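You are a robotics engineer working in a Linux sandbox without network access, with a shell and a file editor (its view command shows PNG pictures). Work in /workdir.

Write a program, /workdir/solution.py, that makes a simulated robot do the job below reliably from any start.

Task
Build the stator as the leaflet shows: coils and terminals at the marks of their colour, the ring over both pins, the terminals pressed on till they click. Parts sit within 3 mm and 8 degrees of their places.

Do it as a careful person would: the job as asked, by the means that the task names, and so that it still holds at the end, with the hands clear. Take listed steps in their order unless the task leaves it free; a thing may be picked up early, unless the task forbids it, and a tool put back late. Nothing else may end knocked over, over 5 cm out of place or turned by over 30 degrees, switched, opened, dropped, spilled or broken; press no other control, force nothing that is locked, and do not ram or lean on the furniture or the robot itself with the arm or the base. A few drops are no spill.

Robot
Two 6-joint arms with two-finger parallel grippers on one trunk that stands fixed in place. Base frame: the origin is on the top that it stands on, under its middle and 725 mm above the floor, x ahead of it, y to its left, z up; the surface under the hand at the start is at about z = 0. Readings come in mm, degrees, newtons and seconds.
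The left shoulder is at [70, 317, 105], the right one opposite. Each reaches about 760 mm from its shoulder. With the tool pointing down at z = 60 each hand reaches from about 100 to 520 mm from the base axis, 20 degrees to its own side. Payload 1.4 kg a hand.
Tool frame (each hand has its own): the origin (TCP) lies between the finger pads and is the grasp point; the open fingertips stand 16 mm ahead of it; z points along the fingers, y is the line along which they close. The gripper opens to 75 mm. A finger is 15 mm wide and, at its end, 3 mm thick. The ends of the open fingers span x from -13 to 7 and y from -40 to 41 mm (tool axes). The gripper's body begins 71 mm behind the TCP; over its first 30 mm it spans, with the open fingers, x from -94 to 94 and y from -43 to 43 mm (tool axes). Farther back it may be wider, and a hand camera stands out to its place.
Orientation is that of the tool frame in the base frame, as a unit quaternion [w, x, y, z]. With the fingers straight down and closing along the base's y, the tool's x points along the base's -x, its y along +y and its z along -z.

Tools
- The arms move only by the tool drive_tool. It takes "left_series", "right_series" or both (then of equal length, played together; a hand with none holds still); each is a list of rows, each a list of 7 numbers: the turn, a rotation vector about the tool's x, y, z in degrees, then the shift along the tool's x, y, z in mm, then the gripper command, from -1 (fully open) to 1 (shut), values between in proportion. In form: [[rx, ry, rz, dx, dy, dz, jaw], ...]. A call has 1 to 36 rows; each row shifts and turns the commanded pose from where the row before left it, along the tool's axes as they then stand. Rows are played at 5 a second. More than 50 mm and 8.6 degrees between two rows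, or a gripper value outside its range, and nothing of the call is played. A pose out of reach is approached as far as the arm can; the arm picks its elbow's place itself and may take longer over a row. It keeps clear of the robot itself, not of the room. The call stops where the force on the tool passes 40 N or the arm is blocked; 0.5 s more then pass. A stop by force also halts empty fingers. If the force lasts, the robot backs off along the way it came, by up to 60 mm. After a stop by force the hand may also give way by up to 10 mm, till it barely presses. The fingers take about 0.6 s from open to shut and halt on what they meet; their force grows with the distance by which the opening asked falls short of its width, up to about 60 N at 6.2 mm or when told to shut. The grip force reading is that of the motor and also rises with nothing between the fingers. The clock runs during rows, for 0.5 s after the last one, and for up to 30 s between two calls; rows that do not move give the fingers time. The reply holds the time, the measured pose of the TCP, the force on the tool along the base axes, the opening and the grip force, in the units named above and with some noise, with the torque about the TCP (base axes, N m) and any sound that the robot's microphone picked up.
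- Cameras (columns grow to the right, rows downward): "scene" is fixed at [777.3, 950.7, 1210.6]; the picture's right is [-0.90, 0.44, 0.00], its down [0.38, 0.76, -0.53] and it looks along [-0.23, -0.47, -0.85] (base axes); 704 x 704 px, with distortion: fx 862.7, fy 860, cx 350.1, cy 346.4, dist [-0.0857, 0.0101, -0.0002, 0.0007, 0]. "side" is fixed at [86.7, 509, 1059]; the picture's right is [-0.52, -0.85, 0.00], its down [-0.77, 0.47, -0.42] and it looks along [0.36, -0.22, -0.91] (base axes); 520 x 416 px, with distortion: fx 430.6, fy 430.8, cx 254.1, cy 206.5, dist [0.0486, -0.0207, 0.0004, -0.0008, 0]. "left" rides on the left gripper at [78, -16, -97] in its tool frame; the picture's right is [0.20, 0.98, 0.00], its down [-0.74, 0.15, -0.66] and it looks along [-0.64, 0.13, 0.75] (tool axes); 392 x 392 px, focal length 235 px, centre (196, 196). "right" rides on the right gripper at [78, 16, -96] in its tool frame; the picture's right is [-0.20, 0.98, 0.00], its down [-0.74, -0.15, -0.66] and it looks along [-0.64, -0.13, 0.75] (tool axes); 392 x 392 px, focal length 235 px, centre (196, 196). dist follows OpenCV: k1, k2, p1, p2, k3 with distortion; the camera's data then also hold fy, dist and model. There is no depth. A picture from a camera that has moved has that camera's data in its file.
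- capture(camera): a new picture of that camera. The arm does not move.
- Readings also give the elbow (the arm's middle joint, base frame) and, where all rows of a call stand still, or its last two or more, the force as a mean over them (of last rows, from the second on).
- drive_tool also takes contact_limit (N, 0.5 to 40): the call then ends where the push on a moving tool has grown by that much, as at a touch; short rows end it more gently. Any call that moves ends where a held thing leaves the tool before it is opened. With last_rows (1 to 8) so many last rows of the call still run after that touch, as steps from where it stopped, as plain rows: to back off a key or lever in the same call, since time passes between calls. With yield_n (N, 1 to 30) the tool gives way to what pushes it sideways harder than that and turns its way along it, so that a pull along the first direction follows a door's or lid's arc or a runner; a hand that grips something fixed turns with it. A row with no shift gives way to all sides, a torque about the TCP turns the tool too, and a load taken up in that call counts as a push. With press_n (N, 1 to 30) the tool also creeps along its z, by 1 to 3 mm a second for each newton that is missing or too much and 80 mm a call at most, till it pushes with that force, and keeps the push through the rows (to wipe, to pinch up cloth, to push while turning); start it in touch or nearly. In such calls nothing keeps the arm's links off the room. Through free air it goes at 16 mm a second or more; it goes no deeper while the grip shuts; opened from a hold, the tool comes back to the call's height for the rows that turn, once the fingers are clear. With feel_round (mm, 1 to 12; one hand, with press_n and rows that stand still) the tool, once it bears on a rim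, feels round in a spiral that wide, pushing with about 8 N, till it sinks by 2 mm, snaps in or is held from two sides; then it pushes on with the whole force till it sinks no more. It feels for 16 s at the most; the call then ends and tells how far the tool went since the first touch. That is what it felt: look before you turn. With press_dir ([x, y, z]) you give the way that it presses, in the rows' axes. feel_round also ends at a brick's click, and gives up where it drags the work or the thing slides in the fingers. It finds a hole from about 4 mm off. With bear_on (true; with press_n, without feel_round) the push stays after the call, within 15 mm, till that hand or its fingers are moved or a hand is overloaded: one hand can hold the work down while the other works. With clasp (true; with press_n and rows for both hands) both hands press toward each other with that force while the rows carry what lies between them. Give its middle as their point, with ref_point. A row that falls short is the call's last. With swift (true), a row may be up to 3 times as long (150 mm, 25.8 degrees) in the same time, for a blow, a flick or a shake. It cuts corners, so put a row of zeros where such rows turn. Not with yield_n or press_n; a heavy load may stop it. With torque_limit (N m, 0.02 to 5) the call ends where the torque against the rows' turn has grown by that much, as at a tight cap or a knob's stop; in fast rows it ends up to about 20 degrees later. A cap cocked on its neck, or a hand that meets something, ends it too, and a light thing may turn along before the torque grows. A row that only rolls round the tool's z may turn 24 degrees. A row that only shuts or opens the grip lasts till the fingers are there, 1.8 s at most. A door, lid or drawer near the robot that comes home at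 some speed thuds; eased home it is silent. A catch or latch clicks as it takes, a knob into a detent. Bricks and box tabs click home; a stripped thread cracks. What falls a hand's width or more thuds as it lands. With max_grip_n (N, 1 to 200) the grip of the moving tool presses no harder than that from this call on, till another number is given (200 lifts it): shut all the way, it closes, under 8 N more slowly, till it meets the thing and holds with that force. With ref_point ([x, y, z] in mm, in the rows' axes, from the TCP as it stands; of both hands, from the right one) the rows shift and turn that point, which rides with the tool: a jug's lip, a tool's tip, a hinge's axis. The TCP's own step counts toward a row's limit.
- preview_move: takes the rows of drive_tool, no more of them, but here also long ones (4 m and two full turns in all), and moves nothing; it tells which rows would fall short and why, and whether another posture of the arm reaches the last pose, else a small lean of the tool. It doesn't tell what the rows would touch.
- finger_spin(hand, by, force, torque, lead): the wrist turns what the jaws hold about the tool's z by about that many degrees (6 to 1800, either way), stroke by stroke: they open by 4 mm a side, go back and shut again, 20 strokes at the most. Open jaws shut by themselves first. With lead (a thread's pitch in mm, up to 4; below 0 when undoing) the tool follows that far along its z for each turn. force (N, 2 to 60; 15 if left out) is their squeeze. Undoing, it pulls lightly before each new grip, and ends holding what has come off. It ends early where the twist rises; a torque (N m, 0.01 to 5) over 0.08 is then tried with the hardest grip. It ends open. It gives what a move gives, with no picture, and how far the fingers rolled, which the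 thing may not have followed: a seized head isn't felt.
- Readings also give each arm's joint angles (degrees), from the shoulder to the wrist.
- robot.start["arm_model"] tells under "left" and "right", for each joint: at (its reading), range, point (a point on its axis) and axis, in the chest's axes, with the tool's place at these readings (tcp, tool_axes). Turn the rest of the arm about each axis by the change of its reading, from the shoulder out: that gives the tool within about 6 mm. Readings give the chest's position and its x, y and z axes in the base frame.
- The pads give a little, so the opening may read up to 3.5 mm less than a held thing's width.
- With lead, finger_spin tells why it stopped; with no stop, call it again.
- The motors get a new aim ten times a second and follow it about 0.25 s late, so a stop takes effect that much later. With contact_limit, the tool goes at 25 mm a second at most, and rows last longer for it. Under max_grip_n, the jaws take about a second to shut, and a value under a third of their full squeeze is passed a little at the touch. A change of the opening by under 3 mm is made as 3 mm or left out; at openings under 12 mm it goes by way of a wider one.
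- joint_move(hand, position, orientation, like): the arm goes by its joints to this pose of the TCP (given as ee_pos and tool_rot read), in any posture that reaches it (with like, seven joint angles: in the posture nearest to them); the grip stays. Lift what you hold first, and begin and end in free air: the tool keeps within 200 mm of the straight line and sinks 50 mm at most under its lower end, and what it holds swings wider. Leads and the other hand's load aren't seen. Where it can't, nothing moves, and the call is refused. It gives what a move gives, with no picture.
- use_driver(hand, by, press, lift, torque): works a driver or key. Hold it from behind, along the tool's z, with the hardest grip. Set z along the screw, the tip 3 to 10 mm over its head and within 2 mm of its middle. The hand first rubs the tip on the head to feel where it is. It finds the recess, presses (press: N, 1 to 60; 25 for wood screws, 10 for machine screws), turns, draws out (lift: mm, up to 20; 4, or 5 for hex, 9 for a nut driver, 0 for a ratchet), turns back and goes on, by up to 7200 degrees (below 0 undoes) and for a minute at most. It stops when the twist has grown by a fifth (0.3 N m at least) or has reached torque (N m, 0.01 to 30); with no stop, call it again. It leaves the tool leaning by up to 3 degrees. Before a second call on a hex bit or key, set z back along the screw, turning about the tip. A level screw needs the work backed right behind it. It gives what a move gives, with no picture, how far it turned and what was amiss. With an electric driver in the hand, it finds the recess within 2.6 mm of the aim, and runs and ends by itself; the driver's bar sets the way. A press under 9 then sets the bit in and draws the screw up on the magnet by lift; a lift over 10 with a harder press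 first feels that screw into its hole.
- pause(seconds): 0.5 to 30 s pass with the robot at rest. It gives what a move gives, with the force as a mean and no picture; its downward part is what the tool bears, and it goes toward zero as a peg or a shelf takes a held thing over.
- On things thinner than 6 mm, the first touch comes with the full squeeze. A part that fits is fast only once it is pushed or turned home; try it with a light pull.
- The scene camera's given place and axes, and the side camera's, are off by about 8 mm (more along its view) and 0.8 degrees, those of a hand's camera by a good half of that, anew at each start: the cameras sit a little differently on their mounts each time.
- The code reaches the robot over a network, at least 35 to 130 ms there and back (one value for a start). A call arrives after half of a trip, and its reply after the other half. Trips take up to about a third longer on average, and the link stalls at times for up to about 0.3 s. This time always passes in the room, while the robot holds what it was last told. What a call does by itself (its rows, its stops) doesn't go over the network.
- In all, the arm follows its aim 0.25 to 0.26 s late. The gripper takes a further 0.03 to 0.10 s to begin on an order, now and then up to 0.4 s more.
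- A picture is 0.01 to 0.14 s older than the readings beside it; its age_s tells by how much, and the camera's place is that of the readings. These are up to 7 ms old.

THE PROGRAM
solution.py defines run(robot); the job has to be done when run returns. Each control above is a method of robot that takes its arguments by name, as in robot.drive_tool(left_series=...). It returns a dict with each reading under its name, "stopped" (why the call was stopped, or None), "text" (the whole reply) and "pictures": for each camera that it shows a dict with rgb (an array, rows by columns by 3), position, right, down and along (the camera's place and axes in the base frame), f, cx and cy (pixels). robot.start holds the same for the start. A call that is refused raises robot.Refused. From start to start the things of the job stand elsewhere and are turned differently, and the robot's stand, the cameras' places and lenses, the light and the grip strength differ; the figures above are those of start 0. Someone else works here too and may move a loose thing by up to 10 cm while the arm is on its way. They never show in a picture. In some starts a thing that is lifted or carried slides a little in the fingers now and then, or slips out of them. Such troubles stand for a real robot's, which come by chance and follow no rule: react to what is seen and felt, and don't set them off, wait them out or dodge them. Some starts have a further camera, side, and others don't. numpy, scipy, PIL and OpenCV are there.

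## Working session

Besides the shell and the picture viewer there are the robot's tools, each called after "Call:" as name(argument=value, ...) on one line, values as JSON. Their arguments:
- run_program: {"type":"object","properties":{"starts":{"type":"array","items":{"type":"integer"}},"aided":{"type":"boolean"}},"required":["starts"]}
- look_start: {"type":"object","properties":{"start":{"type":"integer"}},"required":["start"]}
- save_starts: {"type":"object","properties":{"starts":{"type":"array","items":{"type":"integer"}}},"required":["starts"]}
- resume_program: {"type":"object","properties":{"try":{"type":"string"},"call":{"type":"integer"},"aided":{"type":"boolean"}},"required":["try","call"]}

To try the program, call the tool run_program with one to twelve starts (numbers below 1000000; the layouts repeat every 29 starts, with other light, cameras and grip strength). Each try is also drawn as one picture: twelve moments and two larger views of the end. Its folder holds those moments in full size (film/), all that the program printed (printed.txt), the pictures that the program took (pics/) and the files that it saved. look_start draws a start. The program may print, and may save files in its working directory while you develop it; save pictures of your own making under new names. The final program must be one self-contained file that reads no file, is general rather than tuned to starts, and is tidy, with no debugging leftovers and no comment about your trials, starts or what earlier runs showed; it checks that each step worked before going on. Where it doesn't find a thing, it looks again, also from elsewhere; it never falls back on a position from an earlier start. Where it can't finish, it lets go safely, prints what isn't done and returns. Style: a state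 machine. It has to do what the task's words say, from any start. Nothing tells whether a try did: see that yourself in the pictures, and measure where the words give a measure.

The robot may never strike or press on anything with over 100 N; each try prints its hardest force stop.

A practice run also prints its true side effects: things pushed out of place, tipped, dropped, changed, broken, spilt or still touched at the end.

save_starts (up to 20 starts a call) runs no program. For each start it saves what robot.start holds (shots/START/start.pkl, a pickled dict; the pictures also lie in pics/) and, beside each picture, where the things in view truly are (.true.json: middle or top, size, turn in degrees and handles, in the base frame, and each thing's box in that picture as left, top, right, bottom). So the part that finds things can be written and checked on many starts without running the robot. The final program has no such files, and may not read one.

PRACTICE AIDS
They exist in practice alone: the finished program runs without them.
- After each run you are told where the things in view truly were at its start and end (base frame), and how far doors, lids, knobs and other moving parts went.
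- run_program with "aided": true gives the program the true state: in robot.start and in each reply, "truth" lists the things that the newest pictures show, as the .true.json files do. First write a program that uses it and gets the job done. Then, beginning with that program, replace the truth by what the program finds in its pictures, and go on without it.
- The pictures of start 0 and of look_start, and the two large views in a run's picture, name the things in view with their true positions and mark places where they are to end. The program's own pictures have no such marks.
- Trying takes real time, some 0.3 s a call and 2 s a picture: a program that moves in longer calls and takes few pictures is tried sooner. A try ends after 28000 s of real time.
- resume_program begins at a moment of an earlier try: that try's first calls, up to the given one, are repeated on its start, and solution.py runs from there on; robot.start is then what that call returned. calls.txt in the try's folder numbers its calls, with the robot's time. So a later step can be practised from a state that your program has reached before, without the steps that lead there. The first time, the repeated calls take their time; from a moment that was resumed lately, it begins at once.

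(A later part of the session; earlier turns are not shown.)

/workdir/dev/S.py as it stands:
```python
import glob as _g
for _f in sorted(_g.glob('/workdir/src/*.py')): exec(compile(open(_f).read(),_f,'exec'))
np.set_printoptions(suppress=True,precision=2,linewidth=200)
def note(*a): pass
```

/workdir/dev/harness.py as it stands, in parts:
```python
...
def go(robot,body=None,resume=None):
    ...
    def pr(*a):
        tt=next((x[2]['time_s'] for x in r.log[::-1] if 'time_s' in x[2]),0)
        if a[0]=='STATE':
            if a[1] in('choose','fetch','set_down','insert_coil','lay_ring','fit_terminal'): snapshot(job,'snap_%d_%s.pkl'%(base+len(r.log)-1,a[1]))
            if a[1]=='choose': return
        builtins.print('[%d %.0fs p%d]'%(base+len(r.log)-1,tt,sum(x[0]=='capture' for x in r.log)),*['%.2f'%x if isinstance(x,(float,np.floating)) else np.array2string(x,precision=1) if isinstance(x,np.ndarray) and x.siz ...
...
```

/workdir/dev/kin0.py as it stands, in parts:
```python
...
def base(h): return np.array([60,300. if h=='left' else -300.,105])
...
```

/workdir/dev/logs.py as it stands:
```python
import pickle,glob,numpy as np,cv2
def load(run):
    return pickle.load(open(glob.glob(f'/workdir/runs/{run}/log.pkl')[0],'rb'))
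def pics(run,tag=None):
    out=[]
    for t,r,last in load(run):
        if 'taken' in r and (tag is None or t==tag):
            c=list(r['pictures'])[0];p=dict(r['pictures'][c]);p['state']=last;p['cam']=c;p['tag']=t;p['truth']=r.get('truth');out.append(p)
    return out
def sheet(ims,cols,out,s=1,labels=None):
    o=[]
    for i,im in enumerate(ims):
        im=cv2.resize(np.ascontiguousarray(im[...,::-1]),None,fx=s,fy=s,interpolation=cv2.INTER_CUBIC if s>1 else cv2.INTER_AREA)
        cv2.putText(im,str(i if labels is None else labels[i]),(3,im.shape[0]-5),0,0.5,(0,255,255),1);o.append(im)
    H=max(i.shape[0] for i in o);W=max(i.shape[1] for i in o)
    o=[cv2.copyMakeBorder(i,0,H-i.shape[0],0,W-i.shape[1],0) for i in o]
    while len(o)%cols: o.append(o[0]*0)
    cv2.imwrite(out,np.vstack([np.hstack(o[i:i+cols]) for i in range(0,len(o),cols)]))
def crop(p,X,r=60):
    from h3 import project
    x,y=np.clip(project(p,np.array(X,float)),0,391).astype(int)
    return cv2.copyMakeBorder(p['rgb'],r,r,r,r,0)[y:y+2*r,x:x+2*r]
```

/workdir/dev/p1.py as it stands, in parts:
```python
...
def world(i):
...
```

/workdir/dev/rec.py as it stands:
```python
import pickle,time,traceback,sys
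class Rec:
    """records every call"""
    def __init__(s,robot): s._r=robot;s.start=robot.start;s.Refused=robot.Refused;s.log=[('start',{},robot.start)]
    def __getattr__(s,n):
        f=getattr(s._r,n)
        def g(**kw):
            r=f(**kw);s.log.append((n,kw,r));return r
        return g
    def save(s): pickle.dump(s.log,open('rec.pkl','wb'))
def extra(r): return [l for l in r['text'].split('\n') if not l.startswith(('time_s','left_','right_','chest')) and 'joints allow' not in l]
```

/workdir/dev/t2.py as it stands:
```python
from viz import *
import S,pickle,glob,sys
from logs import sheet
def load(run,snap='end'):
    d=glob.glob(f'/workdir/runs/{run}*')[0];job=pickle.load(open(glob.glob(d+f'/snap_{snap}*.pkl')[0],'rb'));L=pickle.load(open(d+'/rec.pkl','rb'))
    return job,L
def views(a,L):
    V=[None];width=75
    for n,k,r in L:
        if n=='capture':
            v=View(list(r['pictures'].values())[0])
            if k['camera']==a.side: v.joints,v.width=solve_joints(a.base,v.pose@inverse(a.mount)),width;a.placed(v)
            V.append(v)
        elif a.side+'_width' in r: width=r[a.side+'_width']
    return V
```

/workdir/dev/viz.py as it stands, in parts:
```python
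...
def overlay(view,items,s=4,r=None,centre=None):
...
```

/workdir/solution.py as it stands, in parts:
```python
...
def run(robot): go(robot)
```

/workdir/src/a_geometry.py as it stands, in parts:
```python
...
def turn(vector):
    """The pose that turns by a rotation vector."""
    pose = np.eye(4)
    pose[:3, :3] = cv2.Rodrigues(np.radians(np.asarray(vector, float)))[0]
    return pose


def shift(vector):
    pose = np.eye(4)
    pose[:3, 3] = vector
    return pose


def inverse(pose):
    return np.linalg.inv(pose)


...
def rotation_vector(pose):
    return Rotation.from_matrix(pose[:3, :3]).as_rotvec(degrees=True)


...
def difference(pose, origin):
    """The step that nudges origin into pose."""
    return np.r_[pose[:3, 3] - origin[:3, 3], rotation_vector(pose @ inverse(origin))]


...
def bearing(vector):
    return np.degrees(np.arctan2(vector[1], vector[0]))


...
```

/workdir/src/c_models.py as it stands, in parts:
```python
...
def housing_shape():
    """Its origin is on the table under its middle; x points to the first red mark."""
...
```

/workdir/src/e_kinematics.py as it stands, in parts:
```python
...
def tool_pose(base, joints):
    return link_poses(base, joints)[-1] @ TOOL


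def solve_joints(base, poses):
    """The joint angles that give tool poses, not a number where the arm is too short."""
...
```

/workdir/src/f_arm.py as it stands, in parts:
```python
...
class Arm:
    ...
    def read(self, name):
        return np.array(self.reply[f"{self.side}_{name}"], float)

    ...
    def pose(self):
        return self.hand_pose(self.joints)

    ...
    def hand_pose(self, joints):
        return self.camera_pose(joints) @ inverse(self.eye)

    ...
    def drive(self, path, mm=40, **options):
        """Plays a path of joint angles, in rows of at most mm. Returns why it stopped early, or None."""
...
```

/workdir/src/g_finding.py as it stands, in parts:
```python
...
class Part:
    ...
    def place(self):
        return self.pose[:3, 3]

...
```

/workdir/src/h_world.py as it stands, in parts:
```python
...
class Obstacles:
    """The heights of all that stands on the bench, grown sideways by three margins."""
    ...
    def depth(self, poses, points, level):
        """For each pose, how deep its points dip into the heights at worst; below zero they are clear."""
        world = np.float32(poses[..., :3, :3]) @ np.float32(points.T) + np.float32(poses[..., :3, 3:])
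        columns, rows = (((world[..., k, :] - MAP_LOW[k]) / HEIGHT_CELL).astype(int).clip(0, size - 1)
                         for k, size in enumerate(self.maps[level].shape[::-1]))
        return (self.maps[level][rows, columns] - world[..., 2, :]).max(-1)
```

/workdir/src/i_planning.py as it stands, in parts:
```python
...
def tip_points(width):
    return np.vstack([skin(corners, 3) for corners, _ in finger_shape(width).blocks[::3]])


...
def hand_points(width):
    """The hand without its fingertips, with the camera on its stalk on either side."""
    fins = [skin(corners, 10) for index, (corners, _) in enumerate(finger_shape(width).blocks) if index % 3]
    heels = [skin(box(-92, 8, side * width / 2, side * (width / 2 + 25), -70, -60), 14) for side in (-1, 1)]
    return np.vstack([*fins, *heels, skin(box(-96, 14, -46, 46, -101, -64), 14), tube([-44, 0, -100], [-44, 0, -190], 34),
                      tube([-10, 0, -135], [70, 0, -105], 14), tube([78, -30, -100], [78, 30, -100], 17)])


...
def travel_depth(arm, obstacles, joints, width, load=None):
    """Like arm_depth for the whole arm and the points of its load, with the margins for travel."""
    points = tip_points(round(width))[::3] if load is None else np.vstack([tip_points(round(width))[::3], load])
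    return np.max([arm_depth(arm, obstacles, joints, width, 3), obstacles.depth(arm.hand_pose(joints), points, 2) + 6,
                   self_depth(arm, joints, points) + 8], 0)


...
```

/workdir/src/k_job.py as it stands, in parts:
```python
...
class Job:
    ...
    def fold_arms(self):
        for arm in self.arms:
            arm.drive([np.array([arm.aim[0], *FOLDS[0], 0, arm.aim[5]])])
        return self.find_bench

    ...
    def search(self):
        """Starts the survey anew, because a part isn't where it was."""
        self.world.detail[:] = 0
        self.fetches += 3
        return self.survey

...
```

```bash
cd /workdir/dev; cat > rp.py <<'E'
"""replay: job=at(run,call) runs the present code on the recorded replies, from the last snapshot before call"""
from viz import *
import S,pickle,glob,sys,re,os
from logs import sheet
from t2 import views
class Stop(BaseException): pass
class Fake:
    def __init__(s,L,i,end): s.L,s.i,s.end,s.start=L,i,end,L[0][2]
    def __getattr__(s,n):
        if n.startswith('_'): raise AttributeError(n)
        def g(**kw):
            if s.i>=s.end or s.i+1>=len(s.L): raise Stop
            s.i+=1;assert s.L[s.i][0]==n,(s.i,n,s.L[s.i][0]);return s.L[s.i][2]
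        return g
def folder(run): return glob.glob(f'/workdir/runs/{run}*')[0]
_R={}
def rec(run):
    if run not in _R: _R[run]=pickle.load(open(folder(run)+'/rec.pkl','rb'))
    return _R[run]
def show(*a): print(*['%.2f'%x if isinstance(x,(float,np.floating)) else np.array2string(x,precision=1) if isinstance(x,np.ndarray) and x.size<7 else x for x in a])
def at(run,call,verbose=False,first=None):
    L=rec(run);snaps=sorted((int(m[1]),m[2]!='choose',m[2],f) for f in glob.glob(folder(run)+'/snap_*_*.pkl') for m in [re.search(r'snap_(\d+)_(\w+)\.pkl',f)] if int(m[1])<=(call if first is None else first))
    S.note=show if verbose else lambda *a:None
    if snaps:
        i,_,st,f=snaps[-1];job=pickle.load(open(f,'rb'));r=Fake(L,i,call)
        for o in [job]+job.arms: o.robot=r
        st=getattr(job,st)
    else: job=S.Job(Fake(L,0,call));st=None
    try: job.run(st)
    except Stop: pass
    return job
def pcall(run,p): return [i for i,x in enumerate(rec(run)) if x[0]=='capture'][p-1]
def atp(run,p,after=True,**k):
    """job just after (or before) picture p was dealt with, and the view"""
    job=at(run,pcall(run,p)-(not after),**k);return job,views(job.arm,rec(run)[:pcall(run,p)+1])[p]
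def parts(job):
    for p in job.world.parts: print('%-16s'%p,p.place.round(1),p.pose[2,:3].round(2),round(bearing(p.pose[:3,0])),'q%.0f d%.2f'%(p.quality,p.detail),'placed'*p.placed,p.failures or '')
def ov(job,v,s=2): return overlay(v,[(p.shape,p.pose) for p in job.world.parts]+[(housing_shape(),job.world.housing)],s)
def save(ims,cols=None,s=1):
    if os.path.exists('/workdir/v/a.png'): os.remove('/workdir/v/a.png')
    sheet(ims,cols or len(ims),'/workdir/v/a.png',s)
E
cat > x.py <<'E'
from rp import *
ims=[]
for p,af in((63,1),(64,0),(68,1),(69,1)):
    job,v=atp('018_start0',p,af);ims.append(ov(job,v))
    if p in(63,68): parts(job);print()
save(ims,2)
E
python3 x.py
```

```text
red coil         [402.4 235.9  45.5] [0. 0. 1.] 45 q191 d0.00 placed 
blue coil        [539.4 274.1  30.2] [-0.  0.  1.] -139 q167 d1.95  
yellow coil      [328.  236.1  45.5] [0. 0. 1.] 135 q123 d0.00 placed 
yellow coil      [591.9 320.8  30. ] [0. 0. 1.] -139 q202 d1.65  
red coil         [351.4 148.   45.5] [0. 0. 1.] -105 q195 d0.00 placed 
yellow coil      [378.7 148.   45.5] [0. 0. 1.] -75 q182 d0.00 placed 
blue terminal    [ 340.9 -113.1    7.6] [ 1. -0.  0.] -8 q44 d1.07  
red coil         [378.9 249.6  45.5] [0. 0. 1.] 75 q178 d0.00 placed 
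blue coil        [230.4 -16.5  25.8] [0.01 0.01 1.  ] -163 q24 d0.65  
yellow terminal  [103.7 -95.1   7.6] [ 1.  0. -0.] 170 q57 d0.95  
red terminal     [181.2 -57.9   7.6] [1. 0. 0.] 104 q13 d0.58  
blue coil        [525.7 395.9  29.7] [-0.   -0.01  1.  ] -138 q168 d1.61  
blue coil        [184.2 121.8  31.4] [ 0.01 -0.01  1.  ] -136 q146 d1.46  
yellow coil      [402.3 161.6  45.5] [0. 0. 1.] -45 q132 d0.00 placed 
red coil         [327.9 161.7  45.5] [0. 0. 1.] -135 q171 d0.00 placed 
ring             [677.5 464.    0. ] [ 0.01 -0.    1.  ] 90 q614 d0.97  
blue terminal    [ 268.6 -305.2    7.6] [ 1.   -0.    0.01] 134 q17 d0.86  
blue terminal    [117.9 568.9   7.6] [ 1. -0. -0.] 100 q5 d0.65  
red coil         [271.3 697.6  19.8] [ 0.24 -0.97 -0.02] -30 q9 d0.52  
red terminal     [172.2 782.1   7.6] [ 1. -0.  0.] -10 q7 d0.43  
yellow coil      [163.6 693.5  39.6] [-0.01  0.01  1.  ] -92 q10 d0.51  

red coil         [402.4 235.9  45.5] [0. 0. 1.] 45 q191 d0.00 placed 
blue coil        [539.3 272.1  30.1] [ 0. -0.  1.] -139 q176 d1.72  
yellow coil      [328.  236.1  45.5] [0. 0. 1.] 135 q123 d0.00 placed 
red coil         [351.4 148.   45.5] [0. 0. 1.] -105 q195 d0.00 placed 
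yellow coil      [378.7 148.   45.5] [0. 0. 1.] -75 q182 d0.00 placed 
blue terminal    [ 340.9 -113.1    7.6] [ 1. -0.  0.] -8 q44 d1.07  
red coil         [378.9 249.6  45.5] [0. 0. 1.] 75 q178 d0.00 placed 
blue coil        [230.4 -16.5  25.8] [0.01 0.01 1.  ] -163 q24 d0.65  
yellow terminal  [103.7 -95.1   7.6] [ 1.  0. -0.] 170 q57 d0.95  
red terminal     [181.2 -57.9   7.6] [1. 0. 0.] 104 q13 d0.58  
blue coil        [525.7 395.9  29.7] [-0.   -0.01  1.  ] -138 q168 d1.61  
blue coil        [184.2 121.8  31.4] [ 0.01 -0.01  1.  ] -136 q146 d1.46  
yellow coil      [402.3 161.6  45.5] [0. 0. 1.] -45 q132 d0.00 placed 
red coil         [327.9 161.7  45.5] [0. 0. 1.] -135 q171 d0.00 placed 
ring             [677.5 464.    0. ] [ 0.01 -0.    1.  ] 90 q614 d0.97  
blue terminal    [ 268.6 -305.2    7.6] [ 1.   -0.    0.01] 134 q17 d0.86  
blue terminal    [117.9 568.9   7.6] [ 1. -0. -0.] 100 q5 d0.65  
red coil         [271.3 697.6  19.8] [ 0.24 -0.97 -0.02] -30 q9 d0.52  
yellow terminal  [633.4 262.7   7.6] [ 1. -0.  0.] 85 q5 d1.07  
yellow coil      [581.4 321.8  25.8] [-0.06  0.01  1.  ] -152 q34 d1.29  
```

View /workdir/v/a.png

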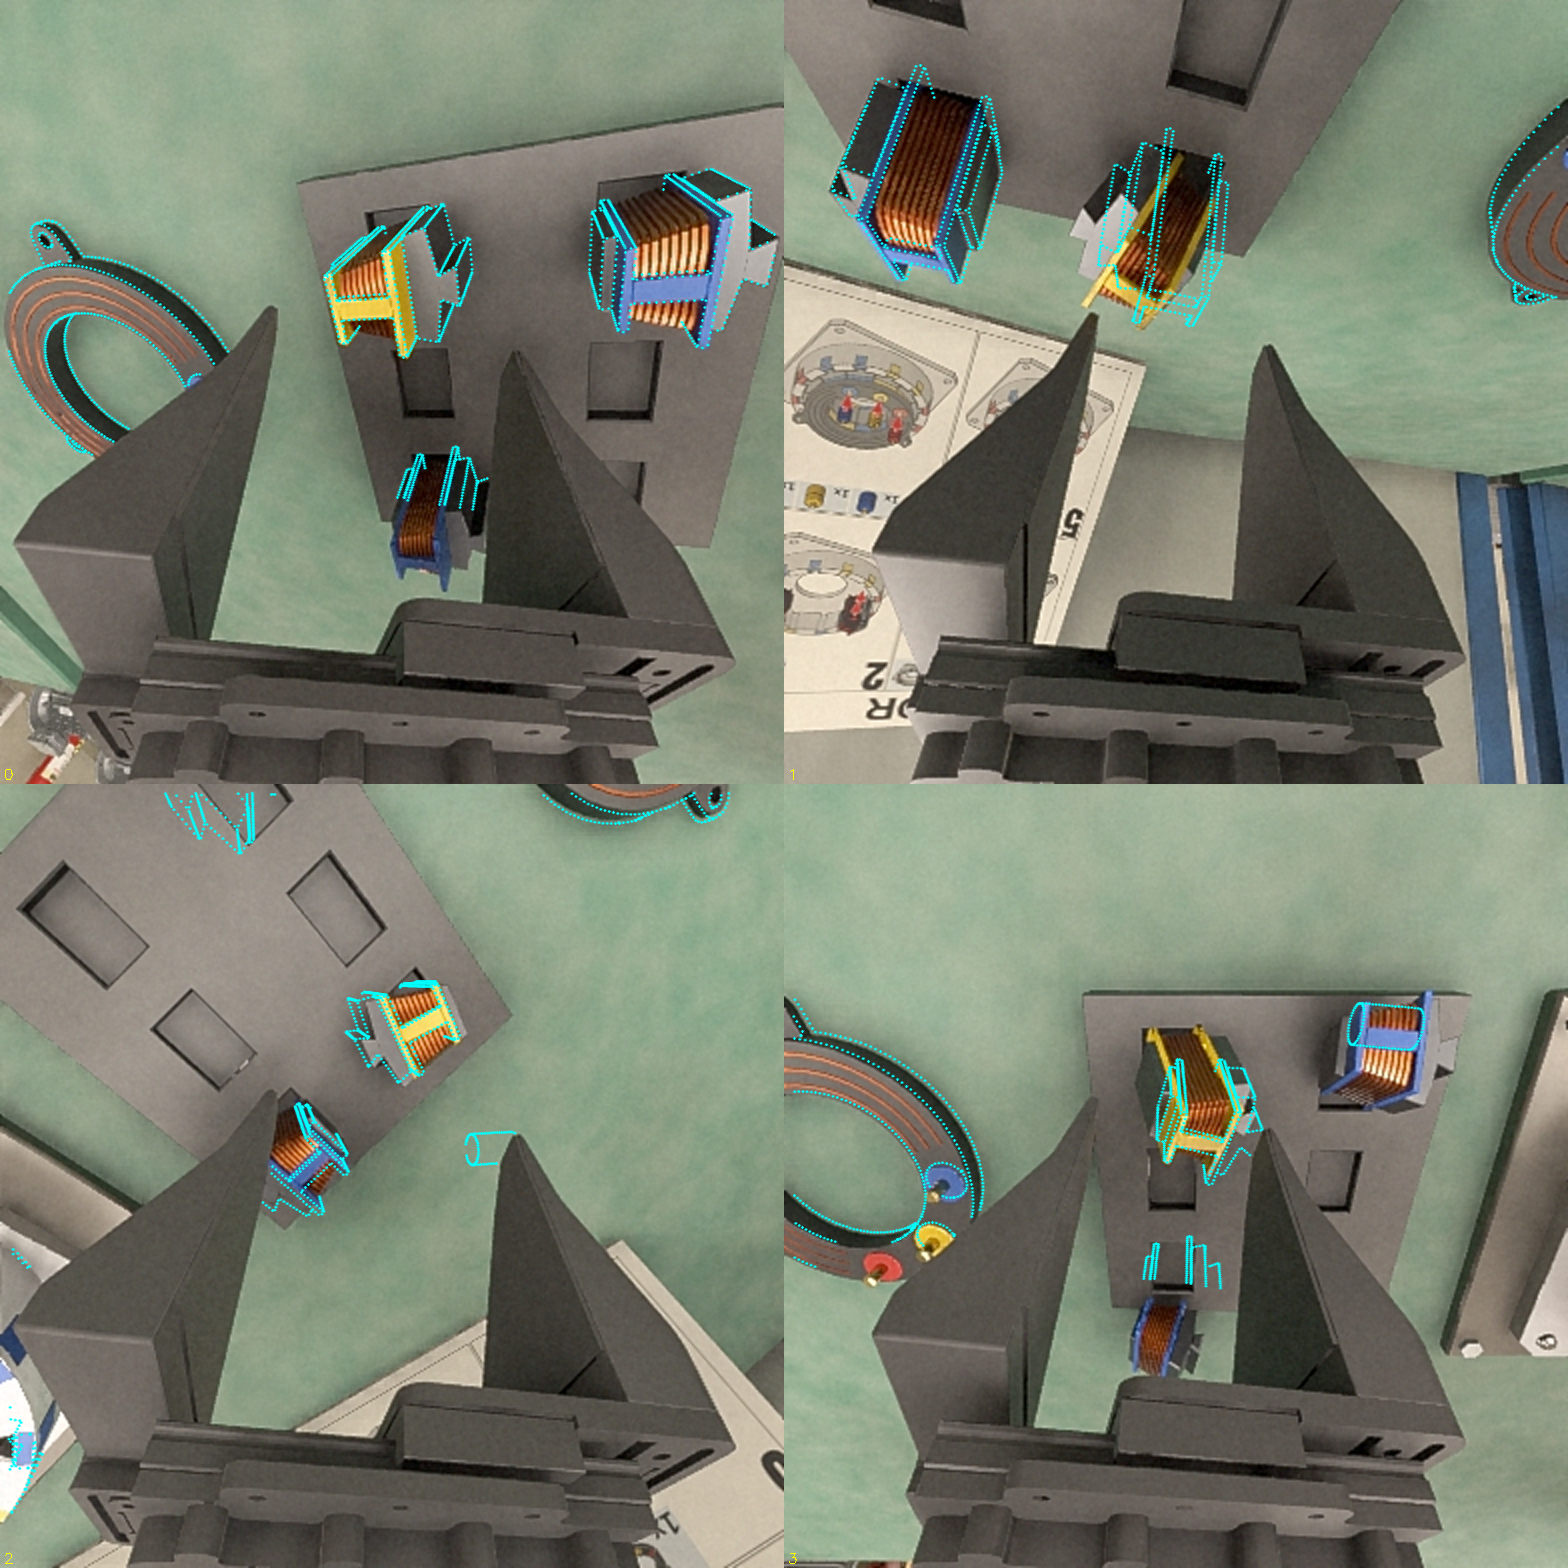

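```bash
cd /workdir/dev; cat > x.py <<'E'
from rp import *
run='018_start0'
def path_of(run,call):
    job=at(run,call-1);arm=job.arm;L=rec(run);rows=np.array(L[call][1][arm.side+'_series']);P=[tool_pose(arm.base,arm.aim)]
    for r in rows: P.append(P[-1]@shift(r[3:6])@turn(r[:3]))
    return job,solve_joints(arm.base,np.array(P))
for c in (196,198,199,201,204,206):
    L=rec(run)
    print(c,L[c][0],L[c][2].get('stopped'))
    if L[c][0]!='drive_tool': continue
    job,J=path_of(run,c);arm=job.arm
    ob=Obstacles(at(run,195).world)
    for j in J:
        h=arm.hand_pose(j);w=round(arm.span)
        print(j.round(),h[:3,3].round(),h[:3,2].round(1),'tips',[round(float(ob.depth(h,tip_points(w),l))) for l in range(3)],'hand',[round(float(ob.depth(h,hand_points(w),l))) for l in range(4)],round(float(travel_depth(arm,ob,j,w))))
    if c==199: break
E
python3 x.py
```

```text
196 drive_tool None
[  9.  41.  65.  59.  -1. 100.] [571. 336.  69.] [ 0.3  0.  -1. ] tips [-32, -32, -20] hand [-55, -55, -36, -32] -17
[ 9. 41. 63. 60. -3. 92.] [570. 331.  71.] [ 0.3 -0.  -1. ] tips [-26, -22, -9] hand [-38, -35, -34, -34] -3
[ 9. 42. 61. 61. -4. 84.] [569. 326.  73.] [ 0.3 -0.  -1. ] tips [-11, -11, -11] hand [-37, -36, -36, -33] -5
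[ 9. 43. 59. 62. -5. 76.] [567. 323.  74.] [ 0.3 -0.1 -1. ] tips [-14, -13, -13] hand [-38, -38, -38, -31] -7
[ 9. 44. 57. 63. -6. 69.] [566. 320.  76.] [ 0.3 -0.1 -1. ] tips [-19, -15, -15] hand [-40, -40, -39, -28] -9
[ 9. 45. 55. 64. -8. 61.] [564. 318.  78.] [ 0.3 -0.1 -1. ] tips [-28, -17, -17] hand [-42, -41, -36, -29] -11
[ 9. 46. 52. 65. -9. 53.] [563. 317.  79.] [ 0.3 -0.1 -1. ] tips [-25, -22, -19] hand [-45, -45, -38, -31] -14
[  9.  47.  50.  66. -10.  45.] [561. 316.  80.] [ 0.3 -0.1 -0.9] tips [-33, -33, -26] hand [-50, -50, -46, -33] -20
[  8.  48.  48.  67. -11.  37.] [561. 317.  81.] [ 0.3 -0.2 -0.9] tips [-42, -42, -35] hand [-49, -49, -48, -37] -28
[  8.  49.  46.  68. -13.  29.] [560. 317.  82.] [ 0.3 -0.2 -0.9] tips [-43, -43, -43] hand [-54, -54, -51, -38] -29
[  8.  50.  44.  69. -14.  21.] [561. 318.  83.] [ 0.3 -0.2 -0.9] tips [-44, -44, -44] hand [-67, -54, -54, -38] -29
[  8.  51.  42.  70. -15.  13.] [562. 320.  84.] [ 0.3 -0.2 -0.9] tips [-45, -45, -39] hand [-60, -53, -48, -37] -28
[  8.  52.  40.  71. -16.   5.] [563. 321.  85.] [ 0.3 -0.2 -0.9] tips [-46, -46, -33] hand [-65, -60, -48, -41] -30
[  8.  53.  38.  71. -18.  -3.] [566. 323.  86.] [ 0.3 -0.3 -0.9] tips [-48, -48, -23] hand [-60, -52, -47, -47] -22
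[  8.  54.  36.  72. -19. -11.] [569. 324.  87.] [ 0.3 -0.3 -0.9] tips [-49, -49, -23] hand [-59, -59, -47, -47] -21
[  8.  55.  34.  73. -20. -19.] [572. 326.  88.] [ 0.3 -0.3 -0.9] tips [-51, -51, -24] hand [-58, -58, -46, -46] -21
[  8.  56.  32.  74. -21. -26.] [576. 327.  89.] [ 0.3 -0.3 -0.9] tips [-54, -54, -35] hand [-77, -62, -45, -45] -32
[  8.  57.  30.  75. -22. -34.] [581. 328.  90.] [ 0.3 -0.3 -0.9] tips [-57, -57, -45] hand [-79, -79, -55, -45] -36
[  7.  58.  28.  76. -24. -42.] [587. 328.  92.] [ 0.3 -0.4 -0.9] tips [-65, -64, -60] hand [-83, -83, -64, -46] -37
[  7.  59.  25.  77. -25. -50.] [592. 328.  93.] [ 0.3 -0.4 -0.9] tips [-64, -64, -64] hand [-70, -70, -70, -57] -34
[  7.  59.  25.  77. -25. -50.] [592. 328.  93.] [ 0.3 -0.4 -0.9] tips [-64, -64, -64] hand [-70, -70, -70, -57] -34
198 drive_tool None
Trouble: the yellow coil isn't where it was.
[  7.  59.  25.  77. -25. -50.] [592. 328.  93.] [ 0.3 -0.4 -0.9] tips [-64, -34, -33] hand [-70, -70, -58, -45] -29
[  7.  59.  25.  77. -25. -50.] [592. 328.  93.] [ 0.3 -0.4 -0.9] tips [-64, -34, -33] hand [-70, -70, -58, -45] -29
199 drive_tool None
[  7.  59.  25.  77. -25. -50.] [592. 328.  93.] [ 0.3 -0.4 -0.9] tips [-64, -64, -64] hand [-70, -70, -70, -57] -34
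[ 10.  57.  29.  77. -22. -52.] [583. 365.  89.] [ 0.3 -0.3 -0.9] tips [-59, -59, -35] hand [-82, -81, -65, -49] -34
[ 14.  56.  32.  77. -19. -54.] [570. 401.  85.] [ 0.3 -0.3 -0.9] tips [-55, -55, -26] hand [-48, -45, -35, -35] -25
[ 17.  54.  35.  77. -17. -57.] [555. 435.  82.] [ 0.3 -0.2 -0.9] tips [-7, -7, -7] hand [-36, -33, -31, -31] -3
[ 20.  53.  38.  77. -14. -59.] [537. 468.  79.] [ 0.3 -0.2 -1. ] tips [-59, -59, -50] hand [-57, -52, -43, -37] -28
[ 23.  51.  41.  77. -11. -61.] [517. 499.  76.] [ 0.2 -0.1 -1. ] tips [-56, -56, -56] hand [-81, -81, -81, -75] -36
[ 26.  50.  44.  77.  -9. -63.] [494. 528.  74.] [ 0.2 -0.1 -1. ] tips [-54, -54, -54] hand [-79, -79, -79, -79] -36
[ 29.  49.  47.  76.  -6. -65.] [469. 555.  72.] [ 0.2 -0.  -1. ] tips [-53, -53, -53] hand [-78, -78, -78, -78] -37
[ 32.  47.  50.  76.  -3. -67.] [443. 580.  71.] [ 0.1  0.  -1. ] tips [-52, -52, -52] hand [-77, -77, -77, -77] -37
[ 36.  46.  53.  76.  -0. -69.] [415. 602.  70.] [ 0.1  0.  -1. ] tips [-51, -51, -51] hand [-77, -77, -77, -77] -37
[ 39.  44.  56.  76.   2. -72.] [385. 622.  70.] [ 0.   0.1 -1. ] tips [-51, -51, -51] hand [-76, -76, -76, -76] -37
[ 42.  43.  59.  76.   5. -74.] [354. 639.  69.] [-0.   0.1 -1. ] tips [-51, -51, -51] hand [-75, -75, -75, -75] -38
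[ 45.  41.  62.  76.   8. -76.] [323. 654.  70.] [-0.1  0.1 -1. ] tips [-52, -52, -52] hand [-75, -75, -75, -75] -38
[ 48.  40.  66.  76.  11. -78.] [291. 666.  70.] [-0.2  0.1 -1. ] tips [-41, -41, -28] hand [-68, -67, -67, -51] -22
[ 51.  39.  69.  76.  13. -80.] [258. 675.  71.] [-0.2  0.1 -1. ] tips [-15, -15, -15] hand [-40, -40, -38, -36] -9
[ 54.  37.  72.  75.  16. -82.] [226. 682.  72.] [-0.3  0.1 -1. ] tips [-31, -31, -27] hand [-36, -33, -33, -33] -21
[ 58.  36.  75.  75.  19. -85.] [193. 686.  74.] [-0.3  0.1 -0.9] tips [-42, -42, -42] hand [-49, -46, -45, -40] -31
[ 58.  36.  75.  75.  19. -85.] [193. 686.  74.] [-0.3  0.1 -0.9] tips [-42, -42, -42] hand [-49, -46, -45, -40] -31
```

```bash
cd /workdir/dev; cat >> rp.py <<'E'
def path_of(run,call):
    job=at(run,call-1);arm=job.arm;L=rec(run);rows=np.array(L[call][1][arm.side+'_series']);P=[tool_pose(arm.base,arm.aim)]
    for r in rows: P.append(P[-1]@shift(r[3:6])@turn(r[:3]))
    return job,solve_joints(arm.base,np.array(P))
def show_path(run,c,world=None):
    job,J=path_of(run,c);arm=job.arm;ob=Obstacles(world or job.world);r=rec(run)[c][2]
    print(c,r.get('stopped'),r[arm.side+'_ee_pos'],r[arm.side+'_joint angles'])
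    for j in J:
        h=arm.hand_pose(j);w=round(arm.span)
        print(j.round(),h[:3,3].round(),h[:3,2].round(1),'tips',[round(float(ob.depth(h,tip_points(w),l))) for l in range(3)],'hand',[round(float(ob.depth(h,hand_points(w),l))) for l in range(4)],np.round(travel_depth(arm,ob,j,w)))
    return job
E
cat > x.py <<'E'
from rp import *
for run,side in(('018_start0','left'),('018_start3','right')):
    L=rec(run);arm=Arm(Fake(L,0,0),side);P=tool_pose(arm.base,arm.aim);G=[]
    for n,k,r in L[1:]:
        if n!='drive_tool' or side+'_series' not in k: continue
        arm.reply=r
        for q in np.array(k[side+'_series']): P=P@shift(q[3:6])@turn(q[:3])
        now=tool_pose(arm.base,arm.joints)
        if r['stopped'] or 'press_n' in k: P=now
        elif len(k[side+'_series'])>10 and not 'contact_limit' in k: G.append([norm(now[:2,3]-arm.base[:2]),*difference(now,P)])
    G=np.array(G)
    for lo in(0,300,400,500):
        g=G[(G[:,0]>lo)&(G[:,0]<(lo+100 if 0<lo<500 else 300 if not lo else 999))];print(run,lo,len(g),np.percentile(g[:,3],[0,10,50,90,100]),np.percentile(norm(g[:,1:3],axis=1),[50,90,100]))
j=show_path('018_start3',34);parts(j);print(j.world.leaflet,j.arms[0].aim)
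j=show_path('018_start3',49)
E
python3 x.py
```

```text
018_start0 0 14 [-20.39  -4.57  -0.51   1.19   2.48] [ 1.63  2.34 12.19]
018_start0 300 12 [-29.12 -18.38  -3.8    0.08   1.6 ] [ 2.8   7.09 13.48]
018_start0 400 15 [-15.08   1.22   2.94   4.45   4.98] [2.29 3.21 3.64]
018_start0 500 4 [-13.06 -12.73 -11.39 -10.7  -10.65] [4.86 6.17 6.63]
018_start3 0 49 [-18.32 -12.91  -2.97   7.39  57.39] [27.32 72.72 87.98]
018_start3 300 21 [-18.31 -16.29  -5.98   3.4    5.94] [55.05 93.42 94.77]
018_start3 400 17 [-23.24 -22.47  -9.02   3.73 125.64] [ 87.47 129.21 417.75]
018_start3 500 8 [-12.77  -2.27  10.45  13.99  15.51] [108.3  118.1  119.83]
34 stopped in row 15 (right hand): the force on the tool passed its limit at 52 N (the readings are from after the stop); the commanded pose is now the measured one [398.9, -178.7, 24.6] [36.7, 27.0, 0.0, 101.8, 55.9, 142.3, 80.9]
[-63.  38.  64.  73.  23. -91.] [ 364. -671.  112.] [ 0.4  0.1 -0.9] tips [-90, -90, -90] hand [-72, -72, -69, -65] -45.0
[-63.  35.  63.  74.  23. -91.] [ 363. -670.  144.] [ 0.4  0.  -0.9] tips [-120, -120, -120] hand [-111, -107, -107, -99] -44.0
[-63.  32.  61.  75.  23. -91.] [ 361. -666.  176.] [ 0.5 -0.  -0.9] tips [-150, -150, -150] hand [-149, -146, -142, -138] -42.0
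[-63.  28.  60.  77.  23. -91.] [ 358. -660.  207.] [ 0.5 -0.1 -0.9] tips [-179, -179, -179] hand [-193, -193, -180, -176] -41.0
[-59.  29.  61.  76.  23. -91.] [ 387. -638.  205.] [ 0.5 -0.1 -0.9] tips [-177, -177, -177] hand [-190, -190, -182, -178] -42.0
[-55.  29.  61.  75.  23. -91.] [ 413. -615.  203.] [ 0.5 -0.  -0.9] tips [-174, -174, -133] hand [-179, -151, -135, -132] -43.0
[-50.  29.  62.  73.  23. -91.] [ 438. -589.  200.] [ 0.5  0.  -0.9] tips [-120, -120, -115] hand [-131, -131, -122, -114] -44.0
[-46.  29.  62.  72.  23. -91.] [ 461. -562.  198.] [ 0.5  0.1 -0.9] tips [-125, -124, -117] hand [-123, -117, -111, -107] -45.0
[-42.  29.  63.  71.  23. -91.] [ 482. -532.  196.] [ 0.5  0.1 -0.9] tips [-167, -167, -167] hand [-116, -113, -112, -110] -46.0
[-37.  29.  63.  70.  24. -91.] [ 501. -501.  193.] [ 0.5  0.1 -0.8] tips [-140, -135, -126] hand [-115, -115, -115, -115] -47.0
[-33.  30.  64.  69.  24. -92.] [ 517. -468.  191.] [ 0.5  0.2 -0.8] tips [-69, -69, -51] hand [-114, -114, -96, -76] -48.0
[-29.  30.  64.  68.  24. -92.] [ 531. -434.  189.] [ 0.5  0.2 -0.8] tips [-48, -47, -47] hand [-84, -84, -71, -61] -41.0
[-24.  30.  65.  67.  24. -92.] [ 542. -399.  186.] [ 0.5  0.2 -0.8] tips [-45, -45, -25] hand [-72, -62, -59, -39] -19.0
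[-20.  30.  65.  66.  24. -92.] [ 551. -362.  184.] [ 0.5  0.3 -0.8] tips [-24, -23, -23] hand [-57, -57, -40, -37] -17.0
[-16.  30.  66.  65.  24. -92.] [ 557. -325.  182.] [ 0.5  0.3 -0.8] tips [-22, -21, -21] hand [-55, -55, -35, -19] -10.0
[-11.  30.  66.  63.  25. -92.] [ 560. -288.  179.] [ 0.4  0.3 -0.8] tips [-39, -20, -19] hand [-53, -50, -33, -17] -8.0
[ -7.  30.  67.  62.  25. -92.] [ 560. -250.  177.] [ 0.4  0.4 -0.8] tips [-37, -37, -18] hand [-51, -48, -35, -24] -12.0
[ -2.  31.  67.  61.  25. -92.] [ 557. -212.  175.] [ 0.4  0.4 -0.8] tips [-55, -44, -35] hand [-57, -53, -46, -29] -20.0
[  2.  31.  68.  60.  25. -92.] [ 551. -174.  172.] [ 0.4  0.4 -0.8] tips [-63, -57, -53] hand [-67, -64, -49, -35] -26.0
[  6.  31.  68.  59.  25. -92.] [ 542. -137.  170.] [ 0.3  0.5 -0.8] tips [-91, -81, -72] hand [-72, -67, -54, -47] -38.0
[ 11.  31.  69.  58.  25. -92.] [ 531. -100.  168.] [ 0.3  0.5 -0.8] tips [-109, -109, -97] hand [-85, -85, -71, -65] -56.0
[ 15.  31.  69.  57.  25. -92.] [516. -64. 166.] [ 0.3  0.5 -0.8] tips [-107, -107, -107] hand [-108, -102, -89, -82] -59.0
[ 19.  31.  70.  56.  26. -92.] [499. -29. 163.] [ 0.2  0.6 -0.8] tips [-71, -71, -71] hand [-109, -96, -93, -89] -60.0
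[ 24.  32.  70.  55.  26. -92.] [479.   4. 161.] [ 0.2  0.6 -0.8] tips [-69, -69, -69] hand [-80, -80, -79, -79] -61.0
[ 28.  32.  71.  53.  26. -92.] [457.  36. 159.] [ 0.2  0.6 -0.8] tips [-67, -67, -67] hand [-77, -77, -77, -77] -61.0
[ 32.  32.  71.  52.  26. -92.] [431.  67. 157.] [ 0.1  0.6 -0.8] tips [-64, -64, -64] hand [-74, -74, -74, -74] -58.0
[ 37.  32.  72.  51.  26. -93.] [404.  95. 154.] [ 0.1  0.6 -0.8] tips [-62, -62, -62] hand [-71, -71, -71, -71] -56.0
[ 41.  32.  72.  50.  26. -93.] [374. 122. 152.] [ 0.   0.6 -0.8] tips [-59, -59, -59] hand [-69, -69, -69, -69] -53.0
[ 45.  32.  73.  49.  26. -93.] [343. 146. 150.] [-0.   0.6 -0.8] tips [-57, -57, -57] hand [-66, -66, -66, -66] -51.0
[ 45.  34.  74.  49.  26. -93.] [341. 144. 127.] [-0.   0.6 -0.8] tips [-35, -35, -35] hand [-45, -45, -45, -45] -29.0
[ 45.  36.  75.  49.  26. -93.] [339. 142. 103.] [-0.1  0.6 -0.8] tips [-13, -13, -13] hand [-24, -24, -24, -24] -7.0
[ 45.  36.  75.  49.  26. -93.] [339. 142. 103.] [-0.1  0.6 -0.8] tips [-13, -13, -13] hand [-24, -24, -24, -24] -7.0
red coil         [ 169.  -455.2   25.6] [0.01 0.   1.  ] -168 q52 d0.81  
blue terminal    [ 372.1 -505.3    7.6] [1. 0. 0.] -52 q12 d0.60  
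yellow coil      [ 305.9 -495.    33.4] [-0.01 -0.    1.  ] -76 q78 d1.13  
blue coil        [ 368.8 -496.4   39.7] [ 0.08 -0.03  1.  ] -70 q60 d0.92  
red coil         [ 249.  -133.7   25.7] [0.01 0.01 1.  ] -88 q136 d0.89  
red coil         [298.  -62.8  29.6] [ 0. -0.  1.] -88 q188 d0.91  
blue coil        [ 444.3 -151.7   25.8] [0.01 0.01 1.  ] 3 q101 d0.86  
yellow coil      [ 303.4 -130.7   25.6] [-0.    0.01 -1.  ] -82 q16 d0.93  
yellow coil      [445.4 -41.6  25.5] [-0. -0.  1.] 86 q20 d0.80  
blue coil        [248.2 -72.4  25.7] [-0.03  0.01 -1.  ] -42 q9 d0.94  
yellow coil      [ 384.4 -553.2   48.6] [ 0.03 -0.04  1.  ] -68 q48 d0.82  
red terminal     [  77.1 -549.     7.6] [1. 0. 0.] -89 q39 d0.65  
blue terminal    [ 493.6 -720.2    7.6] [1. 0. 0.] -69 q11 d0.53  
yellow coil      [ 334.4 -536.7   26.5] [ 0.07  0.01 -1.  ] -83 q20 d0.99  
red coil         [ 444.  -476.3   30.9] [0.03 0.03 1.  ] -73 q74 d0.79  
yellow coil      [ 416.1 -564.4   25.9] [0.   0.03 1.  ] -72 q28 d0.63  
yellow terminal  [ 410.8 -722.9    7.6] [ 1.  0. -0.] -60 q26 d0.45  
blue coil        [ 464.8 -554.    26.2] [0.02 0.05 1.  ] -72 q20 d0.62  
blue coil        [ 395.  -496.1   26.2] [0.02 0.04 1.  ] -73 q29 d0.77  
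blue terminal    [ 471.5 -666.6    7.6] [ 1. -0. -0.] 110 q10 d0.48  
[[  -0.99   -0.14    0.    535.12]
 [   0.14   -0.99    0.   -263.83]
 [   0.      0.      1.      0.  ]
 [   0.      0.      0.      1.  ]] [ 50. -14. 106.  84.   0.   0.]
49 stopped in row 7 (right hand): the force on the tool passed its limit at 40 N (the readings are from after the stop); the commanded pose is now the measured one [309.6, -257.9, 111.4] [30.7, 7.4, 0.0, 106.9, 80.7, 107.7, -77.3]
[ 71.   9. 104.  80. -19.  78.] [234. -71. 114.] [ 0.3 -0.2 -0.9] tips [-92, -91, -42] hand [-111, -111, -80, -67] -34.0
[ 63.   9. 104.  80. -19.  78.] [263. -99. 115.] [ 0.2 -0.3 -0.9] tips [-48, -40, -40] hand [-60, -60, -57, -57] -34.0
[ 56.   8. 105.  80. -19.  78.] [ 287. -131.  115.] [ 0.2 -0.3 -0.9] tips [-59, -57, -43] hand [-62, -62, -59, -57] -33.0
[ 48.   8. 105.  80. -19.  77.] [ 306. -166.  115.] [ 0.1 -0.3 -0.9] tips [-83, -54, -51] hand [-78, -63, -60, -60] -33.0
[ 40.   7. 106.  80. -19.  77.] [ 320. -203.  115.] [ 0.1 -0.3 -0.9] tips [-81, -81, -44] hand [-93, -93, -76, -69] -33.0
[ 32.   7. 106.  80. -19.  77.] [ 329. -241.  115.] [ 0.  -0.3 -0.9] tips [-11, -10, -10] hand [-63, -62, -34, -31] -4.0
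[ 24.   6. 107.  80. -19.  77.] [ 332. -280.  115.] [-0.  -0.3 -0.9] tips [-59, -52, -49] hand [-34, -34, -29, -26] -17.0
[ 16.   6. 107.  80. -19.  77.] [ 329. -319.  115.] [-0.1 -0.3 -0.9] tips [-75, -75, -46] hand [-60, -60, -60, -45] -33.0
[  8.   5. 108.  80. -19.  76.] [ 321. -356.  115.] [-0.1 -0.3 -0.9] tips [-37, -36, -36] hand [-64, -61, -59, -47] -30.0
[ -0.   5. 109.  80. -19.  76.] [ 308. -391.  115.] [-0.1 -0.3 -0.9] tips [-49, -47, -44] hand [-52, -52, -52, -41] -32.0
[ -8.   4. 109.  80. -19.  76.] [ 291. -424.  115.] [-0.2 -0.3 -0.9] tips [-93, -87, -84] hand [-71, -62, -53, -51] -33.0
[-16.   4. 110.  80. -19.  76.] [ 269. -454.  115.] [-0.2 -0.3 -0.9] tips [-51, -39, -36] hand [-79, -67, -62, -59] -32.0
[-24.   3. 110.  80. -19.  75.] [ 243. -480.  115.] [-0.3 -0.2 -0.9] tips [-53, -48, -46] hand [-53, -53, -52, -52] -33.0
[-32.   3. 111.  80. -19.  75.] [ 214. -502.  114.] [-0.3 -0.2 -0.9] tips [-94, -94, -69] hand [-69, -69, -63, -59] -33.0
[-32.   3. 111.  80. -19.  75.] [ 214. -502.  114.] [-0.3 -0.2 -0.9] tips [-94, -94, -69] hand [-69, -69, -63, -59] -33.0
```

View /workdir/runs/018_start3/film.png

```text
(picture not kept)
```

```bash
cd /workdir/dev; cat > x.py <<'E'
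from rp import *
from rec import extra
for run,side,N in(('018_start3','right',52),):
    L=rec(run);arm=Arm(Fake(L,0,0),side);P=tool_pose(arm.base,arm.aim);G=[]
    for i,(n,k,r) in enumerate(L[:N]):
        if n!='drive_tool' or side+'_series' not in k: continue
        arm.reply=r
        for q in np.array(k[side+'_series']): P=P@shift(q[3:6])@turn(q[:3])
        now=tool_pose(arm.base,arm.joints)
        print(i,len(k[side+'_series']),difference(now,P).round(1),solve_joints(arm.base,P).round(),[e[:330] for e in extra(r) if 'rows played' not in e or len(e)>60])
        if r['stopped'] or 'press_n' in k: P=now
E
python3 x.py | cut -c1-520; head -8 ../runs/018_start3/log.txt | cut -c1-400
```

```text
2 2 [ 0.  -1.   1.4 -0.6  0.2 -0.4] [-59. -14. 106.  84.   0.  59.] []
6 11 [-0.6 -1.4  0.1 -0.5 -0.3  0. ] [-32. -13. 106.  85.  25. -41.] []
8 5 [-3.1 -2.5 -2.4 -0.2  0.3 -0.2] [-13.  -5.  95.  77.  31. -79.] []
10 5 [-0.6 -1.1 -2.3 -0.   0.3 -0.1] [-42.  -6.  96.  77.  31. -80.] []
12 29 [ 1.2  1.8 -0.3  0.9 -0.2 -0.2] [ 56. -31. 140.  68. -48.  41.] []
14 24 [-51.6 -39.3 -10.6 -68.9  41.3 100.6] [  25.  -30.  124.   69.  -30. -103.] ["right hand out of reach, approached as far as the arm can: row 8 (row 8: the arm would meet the robot's body; short by 3.0 mm and 8.0 degrees)"]
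16 10 [ 25.3 -25.4  35.6 -68.5  40.5 100. ] [-36. -75. 168.  37.  31. -88.] []
18 9 [-33.2 -28.9  -2.1 -68.   39.8 100.4] [ 16. -29. 130.  60. -27. -94.] []
20 25 [ 19.4 -12.9  51.8 -76.2  16.4  32.3] [-10. -35. 140.  52.  24. 112.] ['right hand out of reach, approached as far as the arm can: row 16 (row 16: joint 6 at its end (1 is at the shoulder); short by 2.0 mm and 4.0 degrees)']
22 8 [  0.3   0.7  28.9 -66.6   8.4  58.7] [ -5.   5. 100.  81.  19.  78.] ['right hand out of reach, approached as far as the arm can: row 4 (row 4: joint 4 at its end (1 is at the shoulder); short by 4.0 mm and 5.0 degrees)']
24 24 [-13.4 -17.3  11.8 -65.7   8.4  59. ] [   7.   -0.  106.   81.  -20. -114.] []
26 11 [ 18.4 -64.3  57.4 -64.1   9.1  58.4] [-35. -77. 168.  38.  30. -88.] []
28 11 [-14.4 -21.2  13.  -65.9   7.9  58.6] [   7.   -1.  106.   81.  -20. -114.] []
32 14 [151.8 389.2 125.6 -77.4  26.   62.4] [-63.  38.  64.  73.  23. -91.] ['right hand out of reach, approached as far as the arm can: row 9 (row 9: joint 4 at its end (1 is at the shoulder); short by 7.0 mm and 1.0 degrees)']
34 31 [  68.5 -312.7  -71.3  -76.   -34.8   -5.2] [ 45.  36.  75.  49.  26. -93.] ['stops so far: 1, the hardest at 52 N', 'stopped in row 15 (right hand): the force on the tool passed its limit at 52 N (the readings are from after the stop); the commanded pose is now the measured one']
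35 19 [-1.8 -3.4  5.6 -0.2  1.9  0.3] [ 70. -24. 141.  64.  35. -55.] ['stops so far: 1, the hardest at 52 N']
37 25 [-4.2 -4.8  8.2 -0.   1.6  0.2] [-141.  -28.  129.   84.   -1.   34.] ["right hand out of reach, approached as far as the arm can: row 24 (row 24: the arm would meet the robot's body; short by 8.0 mm and 1.0 degrees)", 'stops so far: 1, the hardest at 52 N']
39 25 [-6.8 -0.9 -9.   0.7  2.5  0. ] [-29.  37.  68.  71. -24.  86.] ['stops so far: 1, the hardest at 52 N']
41 15 [-4.8 -6.4  7.2  0.   2.5  0.5] [-90.   1. 113.  80. -19.  74.] ['stops so far: 1, the hardest at 52 N']
43 17 [ -7.3  -3.4 -11.4   0.4   2.5   0.2] [ -7.  24.  87.  65. -25.  84.] ['stops so far: 1, the hardest at 52 N']
45 9 [ -7.   -0.9 -11.1   0.    2.    0.3] [ 32.  31.  76.  68. -24.  85.] ['stops so far: 1, the hardest at 52 N']
47 9 [-5.3 -3.3 -3.5  0.3  2.   0.4] [ 71.   9. 104.  80. -19.  78.] ['stops so far: 1, the hardest at 52 N']
49 14 [113.2 238.1  -5.5   1.8   2.1  64.2] [-32.   3. 111.  80. -19.  75.] ['stops so far: 2, the hardest at 52 N', 'stopped in row 7 (right hand): the force on the tool passed its limit at 40 N (the readings are from after the stop); the commanded pose is now the measured one']
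50 17 [-0.   2.3 -2.3  0.  -0.2  0. ] [-45.  41.  60.  74. -24.  87.] ['stops so far: 2, the hardest at 52 N']
[0 0s p0] STATE fold_arms
[2 2s p0] STATE find_bench
[4 2s p2] housing 10.25 [np.float32(10.246101), np.float32(9.9885435)] [ 322. -302.    0.]
[5 6s p2] STATE overview
[11 14s p5] leaflet 14.77 [ 535.1 -263.8    0. ] 172.00
[11 14s p5] STATE calibrate
[29 53s p14] calibrated 10 [4.1 0.6] 0.82 [-0.   -0.47 -0.72 -3.69  0.77  2.59 -0.    0.05  0.03  0.71  0.45 -0.   -0.03 -2.04  3.43  0.12 -0.63 -0.06] [ 1.7 -3.   3.8  0.2 -0.5 -0.1] [ 338.5 -298.6    0. ]
[29 53s p14] STATE survey
```

```bash
cd /workdir; cat > solution.py <<'E'
import sys;sys.path.insert(0,'/workdir/dev')
from harness import *
def body(job,pr):
    r=job.robot;job.fold_arms();arm=job.arms[1];job.arms[0].drive([np.array([50,*FOLDS[0],0,0])])
    def jm(j):
        P=tool_pose(arm.base,j);t=arm.reply['time_s']
        try: arm.reply=r.joint_move(hand='right',position=P[:3,3].tolist(),orientation=np.roll(Rotation.from_matrix(P[:3,:3]).as_quat(),1).tolist(),like=arm.read('joint angles').tolist())
        except r.Refused as e: pr('refused',e);return
        arm.aim=j;pr('jm',arm.reply['time_s']-t,difference(tool_pose(arm.base,arm.joints),P),extra(arm.reply),arm.width)
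    def gap(): pr('gap',arm.aim,difference(tool_pose(arm.base,arm.joints),tool_pose(arm.base,arm.aim)),extra(arm.reply))
    def rows(path):
        P=tool_pose(arm.base,np.array(path));return [[*rotation_vector(m).tolist(),*m[:3,3].tolist(),-1] for m in [inverse(a)@b for a,b in zip(P,P[1:])]]
    arm.drive([np.array([-32,-13,106,85,0,0.])]);gap()
    jm(arm.aim);jm(arm.aim+[0,1,0,0,0,0]);jm(arm.aim+[1,1,-1,1,1,1])
    for g in([-60,35,60,70,10,20],[-70,45,35,70,10,20],[-30,-10,100,80,0,0],[40,35,60,70,10,20],[50,50,30,70,10,20],[20,0,90,80,0,0]):
        arm.drive([np.array([arm.aim[0],*FOLDS[0],0,0]),np.array([g[0],*FOLDS[0],0,0]),np.array(g,float)]);gap();jm(arm.aim)
    arm.drive([np.array([56,-31,140,68,-48,41.])]);gap()
    p=r.preview_move(right_series=rows(np.linspace(arm.aim,[25,-30,124,69,-30,-103],25)));pr({k:v for k,v in p.items() if k!='pictures'})
    p=r.preview_move(right_series=rows(np.linspace(arm.aim,[25,-10,100,69,-30,41],25)));pr({k:v for k,v in p.items() if k!='pictures'})
    arm.drive([np.array([20,0,90,80,0,0.])]);gap()
    rng=np.random.default_rng(0);D=[]
    for k in range(260):
        g=np.array([rng.uniform(-148,148),rng.uniform(-60,20),rng.uniform(100,172),rng.uniform(20,88),rng.uniform(-60,60),rng.uniform(-118,118)])
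        if tool_pose(arm.base,g)[2,3]<20: continue
        path=np.vstack([np.linspace(arm.aim,[g[0],0,90,80,0,g[5]],18)[:-1],np.linspace([g[0],0,90,80,0,g[5]],g,19)])
        try: D.append((path,r.preview_move(right_series=rows(path))['text']))
        except r.Refused as e: pr('ref',e)
    pickle.dump(D,open('prev.pkl','wb'))
def run(robot): go(robot,body)
E
```

```text
(no output)
```

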